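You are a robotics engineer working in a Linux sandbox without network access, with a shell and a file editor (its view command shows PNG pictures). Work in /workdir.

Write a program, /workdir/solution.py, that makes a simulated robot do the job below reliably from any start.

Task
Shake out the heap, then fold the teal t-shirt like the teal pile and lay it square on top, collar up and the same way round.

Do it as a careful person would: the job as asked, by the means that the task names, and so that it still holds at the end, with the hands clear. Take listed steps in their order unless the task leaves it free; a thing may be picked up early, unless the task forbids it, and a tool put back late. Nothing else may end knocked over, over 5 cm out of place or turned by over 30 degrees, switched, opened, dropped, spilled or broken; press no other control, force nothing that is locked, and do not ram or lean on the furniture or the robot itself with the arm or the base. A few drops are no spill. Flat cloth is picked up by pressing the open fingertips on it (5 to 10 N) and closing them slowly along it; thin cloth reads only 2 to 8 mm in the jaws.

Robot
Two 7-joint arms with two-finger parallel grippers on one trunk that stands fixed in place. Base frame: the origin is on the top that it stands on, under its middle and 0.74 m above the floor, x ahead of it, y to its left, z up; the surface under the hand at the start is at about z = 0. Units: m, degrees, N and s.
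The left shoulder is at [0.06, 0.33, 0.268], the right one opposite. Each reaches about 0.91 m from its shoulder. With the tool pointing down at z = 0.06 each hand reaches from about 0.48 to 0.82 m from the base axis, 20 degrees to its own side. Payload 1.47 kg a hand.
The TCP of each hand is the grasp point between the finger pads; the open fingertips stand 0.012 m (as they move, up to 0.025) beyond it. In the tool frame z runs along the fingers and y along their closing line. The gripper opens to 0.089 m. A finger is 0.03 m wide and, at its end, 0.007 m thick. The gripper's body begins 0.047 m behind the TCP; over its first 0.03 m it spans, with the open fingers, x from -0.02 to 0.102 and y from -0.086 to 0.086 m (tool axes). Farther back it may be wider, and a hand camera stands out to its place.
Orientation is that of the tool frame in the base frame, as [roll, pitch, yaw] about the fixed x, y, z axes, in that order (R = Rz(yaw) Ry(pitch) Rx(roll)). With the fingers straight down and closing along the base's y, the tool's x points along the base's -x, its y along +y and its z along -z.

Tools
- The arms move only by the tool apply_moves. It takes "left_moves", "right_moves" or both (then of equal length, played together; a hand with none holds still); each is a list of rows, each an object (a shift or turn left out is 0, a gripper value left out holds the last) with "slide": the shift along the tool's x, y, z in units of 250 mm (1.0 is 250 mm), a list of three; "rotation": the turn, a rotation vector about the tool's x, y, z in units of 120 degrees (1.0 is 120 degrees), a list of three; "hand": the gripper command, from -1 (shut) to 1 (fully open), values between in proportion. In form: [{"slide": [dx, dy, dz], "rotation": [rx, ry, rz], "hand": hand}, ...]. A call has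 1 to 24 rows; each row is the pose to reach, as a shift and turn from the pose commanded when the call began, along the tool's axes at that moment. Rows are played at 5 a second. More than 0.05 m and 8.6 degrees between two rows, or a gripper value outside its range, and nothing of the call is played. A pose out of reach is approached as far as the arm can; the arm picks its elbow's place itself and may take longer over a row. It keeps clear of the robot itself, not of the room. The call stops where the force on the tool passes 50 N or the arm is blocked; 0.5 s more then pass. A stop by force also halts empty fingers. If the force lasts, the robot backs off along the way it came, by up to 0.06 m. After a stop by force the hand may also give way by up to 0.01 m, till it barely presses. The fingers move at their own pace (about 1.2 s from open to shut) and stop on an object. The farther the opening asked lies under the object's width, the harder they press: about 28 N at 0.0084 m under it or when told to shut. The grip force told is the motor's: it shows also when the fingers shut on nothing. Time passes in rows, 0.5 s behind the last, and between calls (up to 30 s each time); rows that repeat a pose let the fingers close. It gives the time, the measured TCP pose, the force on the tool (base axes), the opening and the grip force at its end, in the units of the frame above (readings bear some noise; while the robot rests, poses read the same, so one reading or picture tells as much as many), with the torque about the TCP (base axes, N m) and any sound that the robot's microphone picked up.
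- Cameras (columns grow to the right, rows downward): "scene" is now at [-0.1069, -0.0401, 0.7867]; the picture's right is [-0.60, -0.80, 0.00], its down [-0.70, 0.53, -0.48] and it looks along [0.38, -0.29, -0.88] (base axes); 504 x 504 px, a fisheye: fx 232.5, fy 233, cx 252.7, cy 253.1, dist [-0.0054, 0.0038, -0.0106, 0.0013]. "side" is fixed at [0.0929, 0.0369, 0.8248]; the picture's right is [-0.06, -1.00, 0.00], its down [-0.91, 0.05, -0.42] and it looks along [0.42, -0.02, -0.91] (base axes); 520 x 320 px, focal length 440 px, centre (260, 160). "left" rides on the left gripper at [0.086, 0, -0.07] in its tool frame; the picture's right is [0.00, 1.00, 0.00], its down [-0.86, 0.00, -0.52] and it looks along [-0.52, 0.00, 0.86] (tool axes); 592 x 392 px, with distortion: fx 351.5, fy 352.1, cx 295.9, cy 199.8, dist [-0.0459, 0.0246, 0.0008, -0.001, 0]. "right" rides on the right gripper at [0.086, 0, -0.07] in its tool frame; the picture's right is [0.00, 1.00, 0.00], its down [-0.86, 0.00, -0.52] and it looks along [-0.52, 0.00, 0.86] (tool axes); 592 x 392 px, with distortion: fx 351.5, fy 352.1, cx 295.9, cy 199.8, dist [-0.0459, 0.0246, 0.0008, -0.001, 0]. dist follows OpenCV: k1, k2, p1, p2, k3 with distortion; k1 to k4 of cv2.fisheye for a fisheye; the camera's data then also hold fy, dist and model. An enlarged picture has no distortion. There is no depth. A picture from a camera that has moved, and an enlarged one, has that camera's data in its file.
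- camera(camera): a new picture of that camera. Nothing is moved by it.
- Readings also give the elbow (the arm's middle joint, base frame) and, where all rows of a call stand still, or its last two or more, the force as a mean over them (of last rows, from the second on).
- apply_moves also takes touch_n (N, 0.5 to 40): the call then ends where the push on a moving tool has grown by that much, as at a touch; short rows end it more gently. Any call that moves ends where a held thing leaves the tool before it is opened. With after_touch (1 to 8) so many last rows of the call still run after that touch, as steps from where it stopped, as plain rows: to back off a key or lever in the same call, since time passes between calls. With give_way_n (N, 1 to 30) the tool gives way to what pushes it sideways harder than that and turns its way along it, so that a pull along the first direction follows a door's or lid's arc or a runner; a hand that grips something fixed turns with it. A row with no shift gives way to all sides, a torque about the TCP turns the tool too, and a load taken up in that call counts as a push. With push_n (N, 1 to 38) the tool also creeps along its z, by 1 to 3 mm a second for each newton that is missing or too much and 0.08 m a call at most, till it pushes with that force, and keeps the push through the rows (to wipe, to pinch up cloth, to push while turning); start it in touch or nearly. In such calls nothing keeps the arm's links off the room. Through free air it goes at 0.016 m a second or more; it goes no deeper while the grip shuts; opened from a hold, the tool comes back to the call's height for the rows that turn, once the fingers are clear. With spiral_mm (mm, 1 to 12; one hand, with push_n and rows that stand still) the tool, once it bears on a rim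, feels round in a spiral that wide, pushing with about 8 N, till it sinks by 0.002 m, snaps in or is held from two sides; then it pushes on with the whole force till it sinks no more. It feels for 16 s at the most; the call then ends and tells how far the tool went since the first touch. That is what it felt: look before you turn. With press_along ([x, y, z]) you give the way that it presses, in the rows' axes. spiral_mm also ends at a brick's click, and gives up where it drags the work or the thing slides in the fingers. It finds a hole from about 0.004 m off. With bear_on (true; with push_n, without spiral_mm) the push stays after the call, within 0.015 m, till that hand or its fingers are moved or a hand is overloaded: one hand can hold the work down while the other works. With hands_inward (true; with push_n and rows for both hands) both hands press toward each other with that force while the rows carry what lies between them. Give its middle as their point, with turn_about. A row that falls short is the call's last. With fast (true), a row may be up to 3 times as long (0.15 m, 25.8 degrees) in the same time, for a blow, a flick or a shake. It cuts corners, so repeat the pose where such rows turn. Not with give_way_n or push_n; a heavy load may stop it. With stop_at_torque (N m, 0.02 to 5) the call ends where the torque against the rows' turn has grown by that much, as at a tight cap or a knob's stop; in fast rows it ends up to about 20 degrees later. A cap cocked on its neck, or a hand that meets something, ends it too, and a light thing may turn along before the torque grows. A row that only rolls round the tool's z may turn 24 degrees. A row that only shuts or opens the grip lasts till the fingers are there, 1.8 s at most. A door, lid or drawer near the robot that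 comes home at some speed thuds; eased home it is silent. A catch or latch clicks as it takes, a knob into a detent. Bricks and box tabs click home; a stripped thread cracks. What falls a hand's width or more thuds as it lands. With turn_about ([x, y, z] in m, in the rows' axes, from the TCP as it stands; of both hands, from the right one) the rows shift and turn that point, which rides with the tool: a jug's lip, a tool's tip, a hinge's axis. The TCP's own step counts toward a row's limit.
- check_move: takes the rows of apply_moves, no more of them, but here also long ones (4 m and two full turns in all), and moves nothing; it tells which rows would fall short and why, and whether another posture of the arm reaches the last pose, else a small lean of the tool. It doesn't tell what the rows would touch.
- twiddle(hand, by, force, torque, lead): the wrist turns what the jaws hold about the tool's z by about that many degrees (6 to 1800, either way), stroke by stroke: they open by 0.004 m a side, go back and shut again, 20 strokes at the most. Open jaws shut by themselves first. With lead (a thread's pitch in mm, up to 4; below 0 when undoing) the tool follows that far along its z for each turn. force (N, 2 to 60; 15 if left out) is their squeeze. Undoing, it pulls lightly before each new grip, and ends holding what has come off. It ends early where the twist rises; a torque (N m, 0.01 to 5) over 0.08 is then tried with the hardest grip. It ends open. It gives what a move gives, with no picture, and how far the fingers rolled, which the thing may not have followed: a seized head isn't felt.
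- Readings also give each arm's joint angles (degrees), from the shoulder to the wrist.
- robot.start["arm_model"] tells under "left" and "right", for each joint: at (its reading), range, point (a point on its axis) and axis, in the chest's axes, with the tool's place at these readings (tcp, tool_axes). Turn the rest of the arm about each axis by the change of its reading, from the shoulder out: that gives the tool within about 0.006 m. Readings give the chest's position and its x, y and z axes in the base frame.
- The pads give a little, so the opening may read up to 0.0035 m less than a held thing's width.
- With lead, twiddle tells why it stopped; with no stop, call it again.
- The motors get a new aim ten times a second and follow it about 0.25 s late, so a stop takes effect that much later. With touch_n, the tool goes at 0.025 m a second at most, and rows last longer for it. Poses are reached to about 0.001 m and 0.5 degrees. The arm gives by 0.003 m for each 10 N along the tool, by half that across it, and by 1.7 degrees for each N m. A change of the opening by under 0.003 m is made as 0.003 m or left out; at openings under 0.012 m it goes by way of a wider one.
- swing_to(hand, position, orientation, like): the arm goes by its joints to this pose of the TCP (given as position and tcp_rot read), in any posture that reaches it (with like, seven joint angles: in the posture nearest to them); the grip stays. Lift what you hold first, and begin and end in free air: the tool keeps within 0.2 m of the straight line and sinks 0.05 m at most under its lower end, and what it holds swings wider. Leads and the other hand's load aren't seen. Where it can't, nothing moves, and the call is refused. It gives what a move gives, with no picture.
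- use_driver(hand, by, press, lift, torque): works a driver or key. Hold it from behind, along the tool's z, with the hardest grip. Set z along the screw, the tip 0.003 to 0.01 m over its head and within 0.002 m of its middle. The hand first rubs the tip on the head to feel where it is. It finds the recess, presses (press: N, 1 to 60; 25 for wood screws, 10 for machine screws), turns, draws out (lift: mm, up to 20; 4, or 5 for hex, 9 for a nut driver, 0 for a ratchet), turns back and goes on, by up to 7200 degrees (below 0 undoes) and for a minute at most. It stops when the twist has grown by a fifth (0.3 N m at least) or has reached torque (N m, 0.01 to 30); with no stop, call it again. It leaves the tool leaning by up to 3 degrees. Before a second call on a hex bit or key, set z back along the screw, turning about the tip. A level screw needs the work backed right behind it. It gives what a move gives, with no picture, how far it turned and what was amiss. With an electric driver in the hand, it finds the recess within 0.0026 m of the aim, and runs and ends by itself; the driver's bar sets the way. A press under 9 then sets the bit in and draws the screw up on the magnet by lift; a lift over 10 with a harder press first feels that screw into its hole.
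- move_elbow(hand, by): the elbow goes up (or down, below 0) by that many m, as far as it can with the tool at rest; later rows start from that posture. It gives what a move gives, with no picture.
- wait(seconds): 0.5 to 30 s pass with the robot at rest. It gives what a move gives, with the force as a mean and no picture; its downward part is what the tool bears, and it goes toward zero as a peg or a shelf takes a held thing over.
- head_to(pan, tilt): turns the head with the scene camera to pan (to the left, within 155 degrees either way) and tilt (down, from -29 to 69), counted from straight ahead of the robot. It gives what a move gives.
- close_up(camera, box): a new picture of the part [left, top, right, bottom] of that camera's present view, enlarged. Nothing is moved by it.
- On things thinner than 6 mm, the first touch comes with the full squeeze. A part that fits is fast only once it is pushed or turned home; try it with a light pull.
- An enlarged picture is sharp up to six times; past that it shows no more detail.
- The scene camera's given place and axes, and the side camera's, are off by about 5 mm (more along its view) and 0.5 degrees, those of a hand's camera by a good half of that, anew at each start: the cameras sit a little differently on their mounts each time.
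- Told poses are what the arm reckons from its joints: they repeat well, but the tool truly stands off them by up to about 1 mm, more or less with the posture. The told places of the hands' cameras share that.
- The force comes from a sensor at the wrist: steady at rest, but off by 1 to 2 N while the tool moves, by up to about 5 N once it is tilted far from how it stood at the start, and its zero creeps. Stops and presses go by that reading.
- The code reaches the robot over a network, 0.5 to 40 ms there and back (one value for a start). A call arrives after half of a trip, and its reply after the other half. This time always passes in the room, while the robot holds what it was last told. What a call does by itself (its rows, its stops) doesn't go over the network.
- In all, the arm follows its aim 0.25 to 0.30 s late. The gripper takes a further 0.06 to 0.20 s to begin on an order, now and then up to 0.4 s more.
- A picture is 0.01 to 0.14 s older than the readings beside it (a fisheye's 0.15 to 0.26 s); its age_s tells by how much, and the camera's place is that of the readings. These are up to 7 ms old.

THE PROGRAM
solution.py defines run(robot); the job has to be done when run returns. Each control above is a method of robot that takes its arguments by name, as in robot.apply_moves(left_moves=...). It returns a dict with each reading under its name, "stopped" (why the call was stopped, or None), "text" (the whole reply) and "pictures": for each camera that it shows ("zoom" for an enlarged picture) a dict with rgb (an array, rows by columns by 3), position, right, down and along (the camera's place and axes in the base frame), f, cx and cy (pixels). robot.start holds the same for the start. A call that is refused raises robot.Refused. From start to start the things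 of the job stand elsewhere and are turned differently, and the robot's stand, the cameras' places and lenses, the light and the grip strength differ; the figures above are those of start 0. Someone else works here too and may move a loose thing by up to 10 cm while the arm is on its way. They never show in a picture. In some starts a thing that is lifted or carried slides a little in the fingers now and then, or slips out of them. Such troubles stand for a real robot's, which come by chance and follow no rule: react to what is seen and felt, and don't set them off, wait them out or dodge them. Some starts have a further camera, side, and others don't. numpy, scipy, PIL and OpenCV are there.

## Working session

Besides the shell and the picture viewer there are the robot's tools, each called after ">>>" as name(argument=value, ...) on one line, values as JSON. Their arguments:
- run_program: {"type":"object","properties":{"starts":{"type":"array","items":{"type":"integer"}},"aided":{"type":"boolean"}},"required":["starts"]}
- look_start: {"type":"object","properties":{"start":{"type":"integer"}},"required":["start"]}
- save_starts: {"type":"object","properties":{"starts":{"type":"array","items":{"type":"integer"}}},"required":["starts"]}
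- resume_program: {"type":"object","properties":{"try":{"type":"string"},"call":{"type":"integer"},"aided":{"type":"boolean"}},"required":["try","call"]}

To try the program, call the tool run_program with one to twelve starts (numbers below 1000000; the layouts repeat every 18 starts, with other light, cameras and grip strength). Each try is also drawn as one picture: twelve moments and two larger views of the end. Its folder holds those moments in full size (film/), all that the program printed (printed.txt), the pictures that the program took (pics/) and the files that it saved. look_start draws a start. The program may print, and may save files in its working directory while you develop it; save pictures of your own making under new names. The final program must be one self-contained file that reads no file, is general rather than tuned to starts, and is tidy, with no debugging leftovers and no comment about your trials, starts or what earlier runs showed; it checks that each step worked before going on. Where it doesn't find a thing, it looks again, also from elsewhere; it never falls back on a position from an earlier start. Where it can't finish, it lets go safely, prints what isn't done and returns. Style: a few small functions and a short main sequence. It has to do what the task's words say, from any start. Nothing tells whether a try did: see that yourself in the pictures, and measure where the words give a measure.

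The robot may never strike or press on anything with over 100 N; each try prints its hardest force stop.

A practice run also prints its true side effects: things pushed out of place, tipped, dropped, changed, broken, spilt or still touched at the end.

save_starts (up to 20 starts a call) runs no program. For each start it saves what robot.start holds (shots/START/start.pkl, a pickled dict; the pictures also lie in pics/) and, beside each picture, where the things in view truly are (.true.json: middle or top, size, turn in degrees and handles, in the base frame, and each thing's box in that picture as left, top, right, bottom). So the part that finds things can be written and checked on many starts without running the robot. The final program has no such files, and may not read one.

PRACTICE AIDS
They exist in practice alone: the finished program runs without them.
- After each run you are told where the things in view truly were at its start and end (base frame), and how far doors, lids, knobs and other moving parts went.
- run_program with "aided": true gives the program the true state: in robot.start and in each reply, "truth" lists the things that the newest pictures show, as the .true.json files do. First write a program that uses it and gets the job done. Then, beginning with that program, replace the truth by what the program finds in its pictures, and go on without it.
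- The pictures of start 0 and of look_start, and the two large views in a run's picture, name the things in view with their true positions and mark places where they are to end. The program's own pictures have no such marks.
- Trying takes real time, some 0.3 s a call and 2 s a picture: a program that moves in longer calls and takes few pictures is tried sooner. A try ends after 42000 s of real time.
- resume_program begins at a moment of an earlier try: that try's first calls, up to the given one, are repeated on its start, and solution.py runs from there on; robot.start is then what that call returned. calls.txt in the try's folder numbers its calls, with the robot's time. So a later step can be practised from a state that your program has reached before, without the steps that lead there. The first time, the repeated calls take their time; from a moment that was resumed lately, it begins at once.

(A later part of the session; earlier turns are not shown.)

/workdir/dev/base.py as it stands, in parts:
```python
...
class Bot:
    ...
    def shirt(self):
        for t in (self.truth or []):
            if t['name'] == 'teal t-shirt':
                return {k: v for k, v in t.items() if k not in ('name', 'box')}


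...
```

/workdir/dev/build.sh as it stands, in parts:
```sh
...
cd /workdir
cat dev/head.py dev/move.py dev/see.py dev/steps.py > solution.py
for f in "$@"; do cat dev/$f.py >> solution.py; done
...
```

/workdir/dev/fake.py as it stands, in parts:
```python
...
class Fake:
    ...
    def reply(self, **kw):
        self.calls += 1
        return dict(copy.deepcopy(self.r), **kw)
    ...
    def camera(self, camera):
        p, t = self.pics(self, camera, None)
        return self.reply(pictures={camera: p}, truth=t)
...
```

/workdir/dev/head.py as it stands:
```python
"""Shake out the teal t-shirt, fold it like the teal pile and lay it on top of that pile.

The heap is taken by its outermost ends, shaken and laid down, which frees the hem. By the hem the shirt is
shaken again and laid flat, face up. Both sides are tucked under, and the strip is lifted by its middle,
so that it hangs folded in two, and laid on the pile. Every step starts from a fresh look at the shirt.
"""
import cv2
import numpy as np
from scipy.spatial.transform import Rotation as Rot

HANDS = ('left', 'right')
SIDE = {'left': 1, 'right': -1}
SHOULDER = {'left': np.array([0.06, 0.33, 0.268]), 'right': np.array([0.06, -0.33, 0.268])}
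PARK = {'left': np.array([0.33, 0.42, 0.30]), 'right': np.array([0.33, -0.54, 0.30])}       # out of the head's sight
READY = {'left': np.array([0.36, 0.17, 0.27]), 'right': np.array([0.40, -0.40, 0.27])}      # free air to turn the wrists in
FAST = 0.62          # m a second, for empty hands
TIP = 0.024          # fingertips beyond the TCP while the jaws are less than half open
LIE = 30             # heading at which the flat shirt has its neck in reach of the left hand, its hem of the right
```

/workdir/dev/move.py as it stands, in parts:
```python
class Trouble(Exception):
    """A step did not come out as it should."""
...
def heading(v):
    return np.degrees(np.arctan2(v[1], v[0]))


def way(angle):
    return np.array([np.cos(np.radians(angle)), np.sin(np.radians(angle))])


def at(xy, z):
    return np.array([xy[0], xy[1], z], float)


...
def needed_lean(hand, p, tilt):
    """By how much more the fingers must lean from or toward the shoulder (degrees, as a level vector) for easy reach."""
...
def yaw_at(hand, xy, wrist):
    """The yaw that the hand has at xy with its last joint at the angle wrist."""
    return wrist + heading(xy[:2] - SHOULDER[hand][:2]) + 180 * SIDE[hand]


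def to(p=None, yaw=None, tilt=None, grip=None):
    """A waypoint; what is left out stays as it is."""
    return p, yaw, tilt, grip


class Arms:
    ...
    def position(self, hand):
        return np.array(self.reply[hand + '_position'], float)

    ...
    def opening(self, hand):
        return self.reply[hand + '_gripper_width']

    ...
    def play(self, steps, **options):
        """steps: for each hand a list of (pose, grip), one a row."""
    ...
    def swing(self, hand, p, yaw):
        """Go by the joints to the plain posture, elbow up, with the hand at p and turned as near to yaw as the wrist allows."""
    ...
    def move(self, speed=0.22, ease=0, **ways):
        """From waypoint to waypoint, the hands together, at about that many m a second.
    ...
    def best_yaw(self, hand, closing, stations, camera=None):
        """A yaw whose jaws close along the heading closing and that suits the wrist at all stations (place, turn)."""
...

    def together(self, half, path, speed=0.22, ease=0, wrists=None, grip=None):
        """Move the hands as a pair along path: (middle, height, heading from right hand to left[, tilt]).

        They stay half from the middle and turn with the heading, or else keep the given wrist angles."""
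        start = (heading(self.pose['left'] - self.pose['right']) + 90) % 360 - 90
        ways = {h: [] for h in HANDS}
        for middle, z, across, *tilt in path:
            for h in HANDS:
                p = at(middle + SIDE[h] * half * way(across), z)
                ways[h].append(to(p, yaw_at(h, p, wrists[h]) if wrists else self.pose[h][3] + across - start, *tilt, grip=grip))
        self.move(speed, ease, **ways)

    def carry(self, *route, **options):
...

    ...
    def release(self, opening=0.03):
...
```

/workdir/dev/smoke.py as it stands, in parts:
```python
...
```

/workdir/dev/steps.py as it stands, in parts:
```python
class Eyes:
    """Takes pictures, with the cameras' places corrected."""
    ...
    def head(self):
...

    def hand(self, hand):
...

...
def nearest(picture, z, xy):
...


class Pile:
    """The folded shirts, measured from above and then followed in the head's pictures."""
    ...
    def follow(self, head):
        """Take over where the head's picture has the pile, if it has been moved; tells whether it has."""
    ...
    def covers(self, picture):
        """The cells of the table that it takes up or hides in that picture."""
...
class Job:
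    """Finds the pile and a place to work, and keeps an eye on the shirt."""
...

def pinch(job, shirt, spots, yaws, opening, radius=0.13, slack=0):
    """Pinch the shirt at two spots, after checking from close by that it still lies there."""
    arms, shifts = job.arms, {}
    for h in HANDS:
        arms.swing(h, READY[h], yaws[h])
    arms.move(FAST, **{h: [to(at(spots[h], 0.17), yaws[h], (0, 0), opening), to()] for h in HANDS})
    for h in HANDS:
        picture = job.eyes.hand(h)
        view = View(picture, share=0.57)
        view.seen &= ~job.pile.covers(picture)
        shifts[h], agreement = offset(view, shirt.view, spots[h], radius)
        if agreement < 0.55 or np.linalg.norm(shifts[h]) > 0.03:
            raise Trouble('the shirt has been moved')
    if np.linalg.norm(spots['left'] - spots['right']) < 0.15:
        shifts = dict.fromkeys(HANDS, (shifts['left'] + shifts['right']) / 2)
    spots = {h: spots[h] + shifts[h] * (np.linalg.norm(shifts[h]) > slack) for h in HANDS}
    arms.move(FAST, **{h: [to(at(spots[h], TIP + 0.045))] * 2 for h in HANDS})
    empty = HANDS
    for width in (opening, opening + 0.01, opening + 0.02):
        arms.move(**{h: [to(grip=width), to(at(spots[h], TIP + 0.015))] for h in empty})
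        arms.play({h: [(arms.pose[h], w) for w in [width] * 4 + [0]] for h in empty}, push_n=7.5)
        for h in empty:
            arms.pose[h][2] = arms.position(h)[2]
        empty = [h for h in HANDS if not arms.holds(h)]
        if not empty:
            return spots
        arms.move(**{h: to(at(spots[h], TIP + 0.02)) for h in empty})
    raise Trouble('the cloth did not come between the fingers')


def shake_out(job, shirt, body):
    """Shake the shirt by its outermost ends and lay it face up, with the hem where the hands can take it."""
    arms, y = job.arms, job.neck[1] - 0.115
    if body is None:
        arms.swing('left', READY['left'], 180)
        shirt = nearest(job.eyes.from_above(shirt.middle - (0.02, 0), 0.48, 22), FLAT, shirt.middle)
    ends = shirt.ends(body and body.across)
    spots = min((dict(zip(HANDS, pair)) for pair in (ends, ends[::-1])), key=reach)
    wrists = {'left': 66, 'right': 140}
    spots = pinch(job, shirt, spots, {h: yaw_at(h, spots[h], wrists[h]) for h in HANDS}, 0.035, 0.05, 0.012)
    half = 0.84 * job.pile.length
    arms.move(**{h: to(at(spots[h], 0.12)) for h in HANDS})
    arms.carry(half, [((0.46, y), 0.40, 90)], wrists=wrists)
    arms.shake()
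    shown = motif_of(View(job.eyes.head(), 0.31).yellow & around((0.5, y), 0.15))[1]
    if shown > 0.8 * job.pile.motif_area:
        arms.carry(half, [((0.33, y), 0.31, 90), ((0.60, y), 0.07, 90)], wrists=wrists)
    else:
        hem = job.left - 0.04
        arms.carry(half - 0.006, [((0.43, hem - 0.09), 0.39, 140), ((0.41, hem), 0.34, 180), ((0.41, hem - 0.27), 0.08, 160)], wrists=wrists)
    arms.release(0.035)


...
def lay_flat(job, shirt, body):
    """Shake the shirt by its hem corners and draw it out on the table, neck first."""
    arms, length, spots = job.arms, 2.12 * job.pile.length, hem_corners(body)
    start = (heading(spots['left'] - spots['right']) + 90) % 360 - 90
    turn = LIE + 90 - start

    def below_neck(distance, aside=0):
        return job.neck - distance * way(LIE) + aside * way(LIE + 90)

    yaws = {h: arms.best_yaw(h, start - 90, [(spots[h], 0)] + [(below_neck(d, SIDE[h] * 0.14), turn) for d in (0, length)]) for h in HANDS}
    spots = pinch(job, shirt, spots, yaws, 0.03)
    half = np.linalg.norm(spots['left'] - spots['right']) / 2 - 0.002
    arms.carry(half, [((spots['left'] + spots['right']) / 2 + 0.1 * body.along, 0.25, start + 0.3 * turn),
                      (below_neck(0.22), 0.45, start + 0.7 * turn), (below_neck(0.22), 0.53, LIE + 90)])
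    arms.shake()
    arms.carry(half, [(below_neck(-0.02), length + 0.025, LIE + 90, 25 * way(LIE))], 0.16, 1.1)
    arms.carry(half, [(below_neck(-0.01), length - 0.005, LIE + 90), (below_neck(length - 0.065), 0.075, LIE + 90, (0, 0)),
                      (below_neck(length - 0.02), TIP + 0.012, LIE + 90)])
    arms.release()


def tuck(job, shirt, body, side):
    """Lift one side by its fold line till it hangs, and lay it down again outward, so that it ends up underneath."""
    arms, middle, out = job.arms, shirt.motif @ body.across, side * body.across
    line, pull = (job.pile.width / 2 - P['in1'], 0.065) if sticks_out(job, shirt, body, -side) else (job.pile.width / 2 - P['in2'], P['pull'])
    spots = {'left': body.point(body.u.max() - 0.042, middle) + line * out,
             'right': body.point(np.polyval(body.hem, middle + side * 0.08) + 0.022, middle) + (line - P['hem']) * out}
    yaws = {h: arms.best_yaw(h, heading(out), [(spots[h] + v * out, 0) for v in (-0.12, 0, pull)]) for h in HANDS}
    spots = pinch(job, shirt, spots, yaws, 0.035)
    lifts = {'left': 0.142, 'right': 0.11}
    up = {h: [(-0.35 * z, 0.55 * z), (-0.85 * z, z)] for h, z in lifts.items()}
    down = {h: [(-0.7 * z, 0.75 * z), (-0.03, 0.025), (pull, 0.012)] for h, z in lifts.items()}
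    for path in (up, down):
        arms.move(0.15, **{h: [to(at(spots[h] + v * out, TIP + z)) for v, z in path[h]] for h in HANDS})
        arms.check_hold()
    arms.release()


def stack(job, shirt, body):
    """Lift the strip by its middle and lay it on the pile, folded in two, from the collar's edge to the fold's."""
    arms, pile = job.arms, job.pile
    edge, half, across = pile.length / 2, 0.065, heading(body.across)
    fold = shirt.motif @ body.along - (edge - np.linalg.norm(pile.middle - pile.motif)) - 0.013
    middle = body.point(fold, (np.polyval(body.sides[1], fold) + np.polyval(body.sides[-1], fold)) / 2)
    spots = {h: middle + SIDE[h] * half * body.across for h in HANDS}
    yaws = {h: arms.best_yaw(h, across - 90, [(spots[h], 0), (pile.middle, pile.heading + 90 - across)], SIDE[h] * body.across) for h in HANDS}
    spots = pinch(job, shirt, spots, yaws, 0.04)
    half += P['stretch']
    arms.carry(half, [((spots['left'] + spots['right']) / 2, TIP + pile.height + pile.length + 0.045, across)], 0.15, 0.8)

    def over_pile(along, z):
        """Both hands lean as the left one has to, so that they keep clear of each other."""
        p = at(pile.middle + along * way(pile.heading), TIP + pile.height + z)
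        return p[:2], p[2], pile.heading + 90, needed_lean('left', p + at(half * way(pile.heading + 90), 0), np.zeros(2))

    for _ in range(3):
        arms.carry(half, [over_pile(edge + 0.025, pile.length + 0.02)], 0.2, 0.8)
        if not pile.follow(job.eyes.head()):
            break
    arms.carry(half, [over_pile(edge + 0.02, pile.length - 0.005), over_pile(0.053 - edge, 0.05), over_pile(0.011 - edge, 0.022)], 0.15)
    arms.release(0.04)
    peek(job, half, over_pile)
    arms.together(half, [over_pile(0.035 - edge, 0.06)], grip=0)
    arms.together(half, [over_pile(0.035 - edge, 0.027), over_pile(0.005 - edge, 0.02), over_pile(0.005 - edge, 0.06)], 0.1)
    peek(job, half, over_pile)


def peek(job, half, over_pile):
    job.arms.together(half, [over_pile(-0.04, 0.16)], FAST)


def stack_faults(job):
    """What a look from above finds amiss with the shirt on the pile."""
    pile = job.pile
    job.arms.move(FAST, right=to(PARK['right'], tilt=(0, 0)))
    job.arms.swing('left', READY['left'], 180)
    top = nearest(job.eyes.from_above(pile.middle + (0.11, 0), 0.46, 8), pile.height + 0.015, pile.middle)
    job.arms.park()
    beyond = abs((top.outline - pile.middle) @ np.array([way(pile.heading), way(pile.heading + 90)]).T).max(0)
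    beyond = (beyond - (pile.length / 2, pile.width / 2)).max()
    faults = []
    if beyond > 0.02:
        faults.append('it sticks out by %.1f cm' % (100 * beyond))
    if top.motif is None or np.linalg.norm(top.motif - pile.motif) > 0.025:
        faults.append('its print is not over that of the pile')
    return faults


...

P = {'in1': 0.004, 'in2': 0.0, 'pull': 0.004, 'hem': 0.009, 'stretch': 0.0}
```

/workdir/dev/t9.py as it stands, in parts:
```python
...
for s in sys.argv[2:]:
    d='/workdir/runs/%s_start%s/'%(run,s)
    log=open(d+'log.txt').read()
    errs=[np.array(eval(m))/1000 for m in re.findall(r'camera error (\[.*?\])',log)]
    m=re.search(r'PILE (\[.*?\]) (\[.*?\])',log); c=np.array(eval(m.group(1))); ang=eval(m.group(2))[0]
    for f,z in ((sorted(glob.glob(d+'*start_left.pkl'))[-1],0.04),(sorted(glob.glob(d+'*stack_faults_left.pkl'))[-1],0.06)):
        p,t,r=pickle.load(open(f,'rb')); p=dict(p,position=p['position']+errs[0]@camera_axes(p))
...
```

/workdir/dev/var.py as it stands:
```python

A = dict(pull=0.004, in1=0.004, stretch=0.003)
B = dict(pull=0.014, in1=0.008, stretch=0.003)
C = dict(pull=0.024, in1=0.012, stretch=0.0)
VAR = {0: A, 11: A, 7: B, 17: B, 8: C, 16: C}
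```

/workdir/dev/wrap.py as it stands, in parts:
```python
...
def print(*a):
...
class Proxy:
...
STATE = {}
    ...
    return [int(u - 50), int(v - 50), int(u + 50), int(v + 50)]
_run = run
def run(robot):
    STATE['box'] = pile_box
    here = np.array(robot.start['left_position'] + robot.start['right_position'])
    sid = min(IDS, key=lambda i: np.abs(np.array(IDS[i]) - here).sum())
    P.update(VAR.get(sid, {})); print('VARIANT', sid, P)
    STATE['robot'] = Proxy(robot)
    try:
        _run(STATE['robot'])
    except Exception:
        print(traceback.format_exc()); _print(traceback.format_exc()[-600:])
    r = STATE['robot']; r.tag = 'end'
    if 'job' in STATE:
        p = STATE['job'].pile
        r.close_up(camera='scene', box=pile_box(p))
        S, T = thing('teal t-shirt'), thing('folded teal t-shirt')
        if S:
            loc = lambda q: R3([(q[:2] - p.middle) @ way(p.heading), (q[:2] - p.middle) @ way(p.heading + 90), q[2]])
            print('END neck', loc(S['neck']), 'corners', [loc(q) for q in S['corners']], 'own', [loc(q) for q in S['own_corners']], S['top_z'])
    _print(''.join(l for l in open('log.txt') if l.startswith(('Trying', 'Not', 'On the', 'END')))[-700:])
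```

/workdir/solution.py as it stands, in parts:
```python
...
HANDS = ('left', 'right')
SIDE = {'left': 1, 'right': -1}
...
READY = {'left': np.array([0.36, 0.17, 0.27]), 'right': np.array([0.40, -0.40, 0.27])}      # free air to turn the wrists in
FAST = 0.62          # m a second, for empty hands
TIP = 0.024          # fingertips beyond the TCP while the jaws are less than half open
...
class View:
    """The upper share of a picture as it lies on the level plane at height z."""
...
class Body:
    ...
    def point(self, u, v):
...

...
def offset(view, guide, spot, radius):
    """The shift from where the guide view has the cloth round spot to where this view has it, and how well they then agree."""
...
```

```bash
cd /workdir && python - <<'EOF'
s=open('dev/steps.py').read()
a=s.index('def pinch(job'); b=s.index('def shake_out(')
s=s[:a]+'''def approach(job, shirt, spots, yaws, opening, radius=0.13, slack=0):
    """Bring the hands over two spots of the shirt and tell, by a look from close by, just where these are."""
    arms, shifts = job.arms, {}
    for h in HANDS:
        arms.swing(h, READY[h], yaws[h])
    arms.move(FAST, **{h: [to(at(spots[h], 0.17), yaws[h], (0, 0), opening), to()] for h in HANDS})
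    for h in HANDS:
        picture = job.eyes.hand(h)
        view = View(picture, share=0.57)
        view.seen &= ~job.pile.covers(picture)
        shifts[h], agreement = offset(view, shirt.view, spots[h], radius)
        if agreement < 0.55 or np.linalg.norm(shifts[h]) > 0.03:
            raise Trouble('the shirt has been moved')
    return {h: spots[h] + shifts[h] * (np.linalg.norm(shifts[h]) > slack) for h in HANDS}


def pinch(arms, spots, opening, thickness=0.001, push=7.5, slow=False):
    """Press the open fingertips on the cloth and close them; again and wider where they take too little."""
    arms.move(FAST, **{h: [to(at(spots[h], TIP + 0.045))] * 2 for h in spots})
    empty = list(spots)
    for width in (opening, opening + 0.01, opening + 0.02):
        arms.move(**{h: [to(grip=width), to(at(spots[h], TIP + 0.015))] for h in empty})
        widths = [width] * 4 + (list(np.arange(width - 0.005, 0.013, -0.005)) if slow else []) + [0]
        arms.play({h: [(arms.pose[h], w) for w in widths] for h in empty}, push_n=push)
        for h in empty:
            arms.pose[h][2] = arms.position(h)[2]
        empty = [h for h in empty if not thickness < arms.opening(h) < 0.02]
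        if not empty:
            return
        arms.move(**{h: [to(grip=width), to(at(spots[h], TIP + 0.02))] for h in empty})
    raise Trouble('the cloth did not come between the fingers')


'''+s[b:]
s=s.replace('''    spots = pinch(job, shirt, spots, {h: yaw_at(h, spots[h], wrists[h]) for h in HANDS}, 0.035, 0.05, 0.012)
''','''    spots = approach(job, shirt, spots, {h: yaw_at(h, spots[h], wrists[h]) for h in HANDS}, 0.035, 0.05, 0.012)
    pinch(arms, spots, 0.035)
''')
s=s.replace('''    spots = pinch(job, shirt, spots, yaws, 0.03)
''','''    spots = approach(job, shirt, spots, yaws, 0.03)
    pinch(arms, spots, 0.03)
''')
s=s.replace('''    spots = pinch(job, shirt, spots, yaws, 0.035)
''','''    spots = approach(job, shirt, spots, yaws, 0.035)
    pinch(arms, spots, 0.035)
''')
s=s.replace('''        hem = job.left - 0.04
        arms.carry(half - 0.006, [((0.43, hem - 0.09), 0.39, 140), ((0.41, hem), 0.34, 180), ((0.41, hem - 0.27), 0.08, 160)], wrists=wrists)
''','''        hem = job.left - 0.06
        arms.carry(half - 0.004, [((0.43, hem - 0.08), 0.42, 140), ((0.41, hem), 0.41, 180)], ease=0.8, wrists=wrists)
        arms.carry(half - 0.004, [((0.41, hem), 0.34, 180), ((0.41, hem - 0.26), 0.08, 165)], wrists=wrists)
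''')
a=s.index('def stack(job'); b=s.index('def stack_faults(')
s=s[:a]+'''def stack(job, shirt, body):
    """Lift the strip by its middle and lay it on the pile, folded in two, from the collar's edge to the fold's."""
    arms, pile = job.arms, job.pile
    edge, half, across, splay = pile.length / 2, P['half'], heading(body.across), P['splay']
    fold = shirt.motif @ body.along - (edge - np.linalg.norm(pile.middle - pile.motif)) - P['below']
    middle = body.point(fold, (np.polyval(body.sides[1], fold) + np.polyval(body.sides[-1], fold)) / 2)
    spots = {h: middle + SIDE[h] * 0.068 * body.across for h in HANDS}
    yaws = {h: arms.best_yaw(h, across - 90, [(spots[h], 0), (pile.middle, pile.heading + 90 - across)], SIDE[h] * body.across) for h in HANDS}
    middle = sum(approach(job, shirt, spots, yaws, P['open']).values()) / 2
    spots = {h: middle + SIDE[h] * half * body.across for h in HANDS}
    if splay:
        arms.move(FAST, right=to(at(spots['right'], 0.1)), left=to(at(spots['left'] + 0.035 * body.across, 0.15)))
        pinch(arms, {'right': spots['right']}, P['open'], P['thick'], P['push'], P['slow'])
        arms.move(right=to(at(spots['right'] - 0.008 * body.across, TIP + 0.01), tilt=2 * splay * body.across))
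        pinch(arms, {'left': spots['left']}, P['open'], P['thick'], P['push'], P['slow'])
    else:
        pinch(arms, spots, P['open'], P['thick'], P['push'], P['slow'])
    half += P['stretch']
    arms.carry(half, [(middle, TIP + 0.05, across, (0, 0)), (middle, TIP + pile.height + pile.length + 0.045, across, (0, 0))], 0.15, 0.8, splay=splay)

    def over_pile(along, z):
        """Both hands lean as the left one has to, so that they keep clear of each other."""
        p, aside = at(pile.middle + along * way(pile.heading), TIP + pile.height + z), way(pile.heading + 90)
        return p[:2], p[2], pile.heading + 90, needed_lean('left', p + at(half * aside, 0), -splay * aside)

    for _ in range(3):
        arms.carry(half, [over_pile(edge + 0.025, pile.length + 0.02)], 0.2, 0.8, splay=splay)
        if not pile.follow(job.eyes.head()):
            break
    arms.carry(half, [over_pile(edge + 0.02, pile.length - 0.005), over_pile(0.055 - edge, 0.05), over_pile(0.015 - edge, 0.024)], 0.15, splay=splay)
    arms.release(0.04)
    arms.together(half, [over_pile(0.04 - edge, 0.065)], splay=splay)
    arms.together(half + 0.01, [over_pile(0.04 - edge, 0.065)], splay=splay, grip=0)
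    arms.together(half + 0.01, [over_pile(0.04 - edge, 0.029), over_pile(0.009 - edge, 0.022), over_pile(0.009 - edge, 0.06)], 0.1, splay=splay)
    peek(job, half + 0.03, over_pile)


def peek(job, half, over_pile):
    job.arms.together(half, [over_pile(-0.04, 0.16)], FAST, splay=P['splay'])


'''+s[b:]
s=s.replace("P = {'in1': 0.004, 'in2': 0.0, 'pull': 0.004, 'hem': 0.009, 'stretch': 0.0}","P = {'in1': 0.004, 'in2': 0.0, 'pull': 0.0, 'hem': 0.006, 'stretch': 0.002, 'half': 0.065, 'splay': 0, 'open': 0.04, 'thick': 0.001, 'push': 7.5, 'slow': False, 'below': 0.011}")
open('dev/steps.py','w').write(s)
s=open('dev/move.py').read()
s=s.replace('''ease=0, wrists=None, grip=None):''','''ease=0, wrists=None, splay=0, grip=None):''')
s=s.replace('''                ways[h].append(to(p, yaw_at(h, p, wrists[h]) if wrists else self.pose[h][3] + across - start, *tilt, grip=grip))''','''                yaw = yaw_at(h, p, wrists[h]) if wrists else self.pose[h][3] + across - start
                ways[h].append(to(p, yaw, tilt[0] - SIDE[h] * splay * way(across) if tilt else None, grip))''')
open('dev/move.py','w').write(s)
s=open('dev/wrap.py').read()
s=s.replace('''    STATE['robot'] = Proxy(robot)
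''','''    if robot.start['time'] > 1:
        P.update(RES); print('RESUMED', P)
        robot.start['pictures'] = {'scene': robot.camera(camera='scene')['pictures']['scene']}
        Job.__init__ = resumed
    STATE['robot'] = Proxy(robot)
''').replace('''_run = run
''','''def resumed(job, arms):
    job.arms = arms
    for h in HANDS:
        arms.pose[h][3] = yaw_at(h, arms.pose[h], SIDE[h] * arms.reply[h + '_joint angles'][6]) + (arms.pose[h][3] - yaw_at(h, arms.pose[h], SIDE[h] * arms.reply[h + '_joint angles'][6]) + 180) % 360 - 180
    job.eyes = e = Eyes.__new__(Eyes); e.arms, e.robot = arms, arms.robot
    e.head_error, e.error = np.array(SAVED['head']), {h: np.array(v) / 1000 for h, v in zip(HANDS, SAVED['cams'])}
    job.pile = p = Pile.__new__(Pile); p.eyes = e
    p.middle = np.array(SAVED['middle']); p.heading, p.length, p.width, p.height, p.motif_area = SAVED['pile']; p.motif_area /= 100
    p.seen = nearest(e.head(), p.height, p.middle); p.motif = p.middle - 0.064 * way(p.heading)
    job.neck, job.left = np.array(SAVED['neck']), SAVED['left']
_run = run
''')
open('dev/wrap.py','w').write(s)
EOF
cat > dev/mkvar.py <<'EOF'
"""mkvar.py RUNDIR 'dict(...)': var.py for a resume"""
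import sys,re
log=open('/workdir/runs/%s/log.txt'%sys.argv[1]).read()
m=re.search(r'PILE (\[.*?\]) (\[.*?\]) head error (\[.*?\]) neck (\[.*?\]) left ([-0-9.]+)',log)
S=dict(zip(('middle','pile','head','neck','left'),map(eval,m.groups()))); S['cams']=[eval(x) for x in re.findall(r'camera error (\[.*?\])',log)]
open('/workdir/dev/var.py','w').write('\nVAR = {}\nSAVED = %r\nRES = %s\n'%(S,sys.argv[2]))
EOF
sed -i "s/^    log=open(d+'log.txt').read()/    log=open(d+'log.txt').read()\n    if 'RESUMED' in log: cams=eval(re.search(r'SAVED = (.*)',open(d+'solution.py').read()).group(1))['cams']; log+=''.join('camera error %s\\\\n'%c for c in cams)/" dev/t9.py
sed -i "s/for f,z in ((sorted(glob.glob(d+'\*start_left.pkl'))\[-1\],0.04),(sorted(glob.glob(d+'\*stack_faults_left.pkl'))\[-1\],0.06)):/for f,z in [(f,0.06) for f in sorted(glob.glob(d+'*stack_faults_left.pkl'))]:/" dev/t9.py
sed -i "s#d='/workdir/runs/%s_start%s/'%(run,s)#d=glob.glob('/workdir/runs/%s/'%(s if '_' in s else run+'_start'+s))[0]#" dev/t9.py
cat dev/t9.py | tail -10
python dev/mkvar.py 015_start8 "dict(half=0.048, splay=11, open=0.05, stretch=0.004)"; dev/build.sh var wrap; python dev/smoke.py | tail -1; sed -i "s/^RES = \(.*\)/RES = \1\nVAR = {3: RES}/" dev/var.py; dev/build.sh var wrap;  python dev/smoke.py | tail -3; grep -c . tmp/smoke/log.txt; grep "Trying\|Traceback" tmp/smoke/log.txt
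```

```text
for s in sys.argv[2:]:
    d=glob.glob('/workdir/runs/%s/'%(s if '_' in s else run+'_start'+s))[0]
    log=open(d+'log.txt').read()
    if 'RESUMED' in log: cams=eval(re.search(r'SAVED = (.*)',open(d+'solution.py').read()).group(1))['cams']; log+=''.join('camera error %s\n'%c for c in cams)
    errs=[np.array(eval(m))/1000 for m in re.findall(r'camera error (\[.*?\])',log)]
    m=re.search(r'PILE (\[.*?\]) (\[.*?\])',log); c=np.array(eval(m.group(1))); ang=eval(m.group(2))[0]
    for f,z in [(f,0.06) for f in sorted(glob.glob(d+'*stack_faults_left.pkl'))]:
        p,t,r=pickle.load(open(f,'rb')); p=dict(p,position=p['position']+errs[0]@camera_axes(p))
        ims.append(rect(p,c,ang,z)); labels.append(s)
vis.sheet(ims,4,labels=labels)
855 solution.py
144.24999999999991 103
856 solution.py
END neck [0.201, -0.304, 0.005] corners [[0.183, -0.323, 0.002], [0.287, -0.127, 0.004], [0.233, -0.107, 0.004], [0.1, -0.289, 0.008]] own [[0.184, -0.14, 0.001], [0.208, -0.209, 0.001], [0.119, -0.286, 0.001], [0.268, -0.147, 0.001]] 0.111

149.39999999999992 108
203
```

```bash
cd /workdir && ls && ls dev && cat dev/build.sh && wc -l dev/*.py solution.py
```

```text
dev
pics
runs
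shots
solution.py
start0
tmp
base.py
build.sh
dbg.py
e1.py
e2.py
e3.py
e4.py
e5.py
e6.py
fake.py
head.py
look.py
mkvar.py
motion.py
move.py
see.py
sheet.py
show.py
smoke.py
steps.py
t1.py
t2.py
t3.py
t4.py
t5.py
t6.py
t7.py
t8.py
t9.py
tops.py
var.py
vis.py
wrap.py
#!/bin/sh
cd /workdir
cat dev/head.py dev/move.py dev/see.py dev/steps.py > solution.py
for f in "$@"; do cat dev/$f.py >> solution.py; done
python -c "import ast;ast.parse(open('solution.py').read())" && wc -l solution.py
   137 dev/base.py
    39 dev/dbg.py
    26 dev/e1.py
    18 dev/e2.py
    74 dev/e3.py
    60 dev/e4.py
   196 dev/e5.py
   187 dev/e6.py
    48 dev/fake.py
    20 dev/head.py
    37 dev/look.py
     6 dev/mkvar.py
   161 dev/motion.py
   195 dev/move.py
   164 dev/see.py
    14 dev/sheet.py
    15 dev/show.py
    17 dev/smoke.py
   348 dev/steps.py
    13 dev/t1.py
    13 dev/t2.py
    21 dev/t3.py
    19 dev/t4.py
    24 dev/t5.py
    12 dev/t6.py
    22 dev/t7.py
     5 dev/t8.py
    23 dev/t9.py
    18 dev/tops.py
     5 dev/var.py
    35 dev/vis.py
   124 dev/wrap.py
   856 solution.py
  2952 total
```

```bash
cd /workdir && cat dev/head.py dev/move.py
```

```text
"""Shake out the teal t-shirt, fold it like the teal pile and lay it on top of that pile.

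The heap is taken by its outermost ends, shaken and laid down, which frees the hem. By the hem the shirt is
shaken again and laid flat, face up. Both sides are tucked under, and the strip is lifted by its middle,
so that it hangs folded in two, and laid on the pile. Every step starts from a fresh look at the shirt.
"""
import cv2
import numpy as np
from scipy.spatial.transform import Rotation as Rot

HANDS = ('left', 'right')
SIDE = {'left': 1, 'right': -1}
SHOULDER = {'left': np.array([0.06, 0.33, 0.268]), 'right': np.array([0.06, -0.33, 0.268])}
PARK = {'left': np.array([0.33, 0.42, 0.30]), 'right': np.array([0.33, -0.54, 0.30])}       # out of the head's sight
READY = {'left': np.array([0.36, 0.17, 0.27]), 'right': np.array([0.40, -0.40, 0.27])}      # free air to turn the wrists in
FAST = 0.62          # m a second, for empty hands
TIP = 0.024          # fingertips beyond the TCP while the jaws are less than half open
LIE = 30             # heading at which the flat shirt has its neck in reach of the left hand, its hem of the right


class Trouble(Exception):
    """A step did not come out as it should."""


def unit(v):
    v = np.asarray(v, float)
    return v / max(np.linalg.norm(v), 1e-9)


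def heading(v):
    return np.degrees(np.arctan2(v[1], v[0]))


def way(angle):
    return np.array([np.cos(np.radians(angle)), np.sin(np.radians(angle))])


def at(xy, z):
    return np.array([xy[0], xy[1], z], float)


# ---------------------------------------------------------------- moving

def needed_lean(hand, p, tilt):
    """By how much more the fingers must lean from or toward the shoulder (degrees, as a level vector) for easy reach."""
    d = p - SHOULDER[hand]
    extra = np.outer(np.arange(1, 340) // 2 * 0.5 * (-1) ** np.arange(339), unit(d[:2]))
    lean = np.radians(tilt + extra)
    angle = np.linalg.norm(lean, axis=1)
    fingers = np.c_[lean * np.sinc(angle / np.pi)[:, None], -np.cos(angle)]
    flange = d - 0.247 * fingers
    along = (flange * fingers).sum(1)
    aside = flange - along[:, None] * fingers
    wrist = flange - 0.076 * aside / np.linalg.norm(aside, axis=1)[:, None]
    span = np.linalg.norm(wrist, axis=1)
    fault = np.maximum(abs(span - 0.4) - 0.235, 0) + np.maximum(0.12 - wrist[:, :2] @ unit(d[:2]), 0)
    return extra[np.argmin(fault)]


def tool_rotation(hand, pose):
    """pose: x, y, z, yaw, tilt x, tilt y. At yaw 0 the fingers close along y and the camera is on the robot's side."""
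    lean = pose[4:6] + needed_lean(hand, pose[:3], pose[4:6])
    return Rot.from_rotvec([lean[1], -lean[0], 0], degrees=True) * Rot.from_euler('yz', [180, pose[3]], degrees=True)


def yaw_at(hand, xy, wrist):
    """The yaw that the hand has at xy with its last joint at the angle wrist."""
    return wrist + heading(xy[:2] - SHOULDER[hand][:2]) + 180 * SIDE[hand]


def to(p=None, yaw=None, tilt=None, grip=None):
    """A waypoint; what is left out stays as it is."""
    return p, yaw, tilt, grip


class Arms:
    """Moves both hands along waypoints given in the base frame."""

    def __init__(self, robot):
        self.robot = robot
        self.reply = robot.start
        self.pose = {h: np.r_[self.position(h), (self.reply[h + '_tcp_rot'][2] + 360) % 360 - 180, 0, 0] for h in HANDS}

    def position(self, hand):
        return np.array(self.reply[hand + '_position'], float)

    def rotation(self, hand):
        return Rot.from_euler('xyz', self.reply[hand + '_tcp_rot'], degrees=True)

    def opening(self, hand):
        return self.reply[hand + '_gripper_width']

    def holds(self, hand):
        return 0.001 < self.opening(hand) < 0.02

    def rows(self, hand, steps):
        p0, back = self.position(hand), self.rotation(hand).inv()
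        rows = []
        for pose, grip in steps:
            row = {'slide': (back.apply(pose[:3] - p0) / 0.25).tolist(),
                   'rotation': ((back * tool_rotation(hand, pose)).as_rotvec(degrees=True) / 120).tolist()}
            if grip is not None:
                row['hand'] = float(np.clip(grip / 0.0445 - 1, -1, 1))
            rows.append(row)
        return rows

    def play(self, steps, **options):
        """steps: for each hand a list of (pose, grip), one a row."""
        while steps:
            count = min(24, len(next(iter(steps.values()))))
            for h, todo in steps.items():
                back = self.rotation(h).inv()
                far = [k for k, (pose, _) in enumerate(todo[:count]) if (back * tool_rotation(h, pose)).magnitude() > 2.0]
                count = max(1, min([count] + far))
            self.reply = self.robot.apply_moves(**{h + '_moves': self.rows(h, s[:count]) for h, s in steps.items()}, **options)
            for h in steps:
                self.pose[h] = steps[h][count - 1][0].copy()
            short = [line for line in self.reply['text'].splitlines() if 'out of reach' in line]
            miss = max(np.linalg.norm(self.position(h) - self.pose[h][:3]) for h in steps)
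            if self.reply['stopped'] or (short and miss > 0.01):
                for h in steps:
                    self.settle(h)
                raise Trouble(self.reply['stopped'] or short[0])
            steps = {h: s[count:] for h, s in steps.items() if s[count:]}

    def settle(self, hand):
        """Take the measured pose as the planned one."""
        rot, pose = self.rotation(hand), self.pose[hand]
        fingers = rot.apply([0, 0, 1])
        lean = unit(fingers[:2]) * np.degrees(np.arccos(np.clip(-fingers[2], -1, 1)))
        upright = Rot.from_rotvec([-lean[1], lean[0], 0], degrees=True) * rot
        yaw = heading(upright.apply([-1, 0, 0]))
        p = self.position(hand)
        self.pose[hand] = np.r_[p, pose[3] + (yaw - pose[3] + 180) % 360 - 180, lean]

    def swing(self, hand, p, yaw):
        """Go by the joints to the plain posture, elbow up, with the hand at p and turned as near to yaw as the wrist allows."""
        side, reach = SIDE[hand], heading(p - SHOULDER[hand])
        wrist = np.clip(yaw - yaw_at(hand, p, 0), -165, 165)
        pose = np.r_[p, yaw_at(hand, p, wrist), 0, 0]
        self.reply = self.robot.swing_to(hand=hand, position=p.tolist(), like=[-side * reach, -25, 0, 140, 0, 65, float(side * wrist)],
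                                         orientation=tool_rotation(hand, pose).as_euler('xyz', degrees=True).tolist())
        self.pose[hand] = pose

    def move(self, speed=0.22, ease=0, **ways):
        """From waypoint to waypoint, the hands together, at about that many m a second.

        With ease (seconds) the hands gather and lose speed gradually and pass through the waypoints."""
        ways = {h: w if isinstance(w, list) else [w] for h, w in ways.items()}
        fast = speed > 0.24
        turn = np.clip(speed * 34, 7.2, 22)
        poses = {h: [self.pose[h]] for h in ways}
        grips = {h: [None] for h in ways}
        for h in ways:
            for p, yaw, tilt, grip in ways[h]:
                last = poses[h][-1]
                goal = np.r_[last[:3] if p is None else p, last[3] if yaw is None else yaw, last[4:] if tilt is None else tilt]
                poses[h] += list(np.linspace(last, goal, 13)[1:])
                grips[h] += [grip] * 12
        cost = 1e-6
        for h in ways:
            poses[h] = np.array(poses[h])
            rots = Rot.concatenate([tool_rotation(h, q) for q in poses[h]])
            cost = np.maximum(cost, np.degrees((rots[:-1].inv() * rots[1:]).magnitude()) / turn)
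            cost = np.maximum(cost, np.linalg.norm(np.diff(poses[h][:, :3], axis=0), axis=1) * 5 / speed)
        total = np.r_[0, np.cumsum(cost)]
        if ease:
            pace = np.cumsum(np.convolve(np.ones(int(np.ceil(total[-1]))), np.ones(int(ease * 5))))
            marks = pace / pace[-1] * total[-1]
        else:
            marks = np.concatenate([np.linspace(a, b, max(1, int(np.ceil(b - a - 1e-3))) + 1)[1:]
                                    for a, b in zip(total[:-1:12], total[12::12])])
        places = np.interp(marks, total, np.arange(len(total)))
        self.play({h: [(np.array([np.interp(k, np.arange(len(total)), column) for column in poses[h].T]), grips[h][int(np.ceil(k - 1e-6))])
                       for k in places] for h in ways}, **({'fast': True} if fast else {}))

    def park(self, hands=HANDS):
        self.move(FAST, **{h: [to(at(self.pose[h], max(0.16, self.pose[h][2]))), to(PARK[h], tilt=(0, 0))] for h in hands})

    def best_yaw(self, hand, closing, stations, camera=None):
        """A yaw whose jaws close along the heading closing and that suits the wrist at all stations (place, turn)."""
        def cost(yaw):
            wrist = max(abs(yaw + turn - yaw_at(hand, xy, 0)) for xy, turn in stations)
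            wrong_side = camera is not None and way(yaw + 180) @ camera < 0
            return 0.3 * abs(yaw - self.pose[hand][3]) + wrist + 20 * max(wrist - 155, 0) + 5000 * wrong_side
        return min((closing - 90 + 180 * k for k in range(-4, 5)), key=cost)

    def together(self, half, path, speed=0.22, ease=0, wrists=None, splay=0, grip=None):
        """Move the hands as a pair along path: (middle, height, heading from right hand to left[, tilt]).

        They stay half from the middle and turn with the heading, or else keep the given wrist angles."""
        start = (heading(self.pose['left'] - self.pose['right']) + 90) % 360 - 90
        ways = {h: [] for h in HANDS}
        for middle, z, across, *tilt in path:
            for h in HANDS:
                p = at(middle + SIDE[h] * half * way(across), z)
                yaw = yaw_at(h, p, wrists[h]) if wrists else self.pose[h][3] + across - start
                ways[h].append(to(p, yaw, tilt[0] - SIDE[h] * splay * way(across) if tilt else None, grip))
        self.move(speed, ease, **ways)

    def carry(self, *route, **options):
        self.together(*route, **options)
        self.check_hold()

    def shake(self):
        jerks = [(0.05, -0.08), (-0.03, 0)] * 2 + [(0, 0)]
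        self.play({h: [(self.pose[h] + [x, 0, z, 0, 0, 0], None) for x, z in jerks] for h in HANDS}, fast=True)
        self.check_hold()

    def check_hold(self):
        if not all(self.holds(h) for h in HANDS):
            raise Trouble('the shirt has slipped out of a hand')

    def release(self, opening=0.03):
        self.move(**{h: [to(grip=opening), to(self.pose[h][:3] + [0, 0, 0.04])] for h in HANDS})
```

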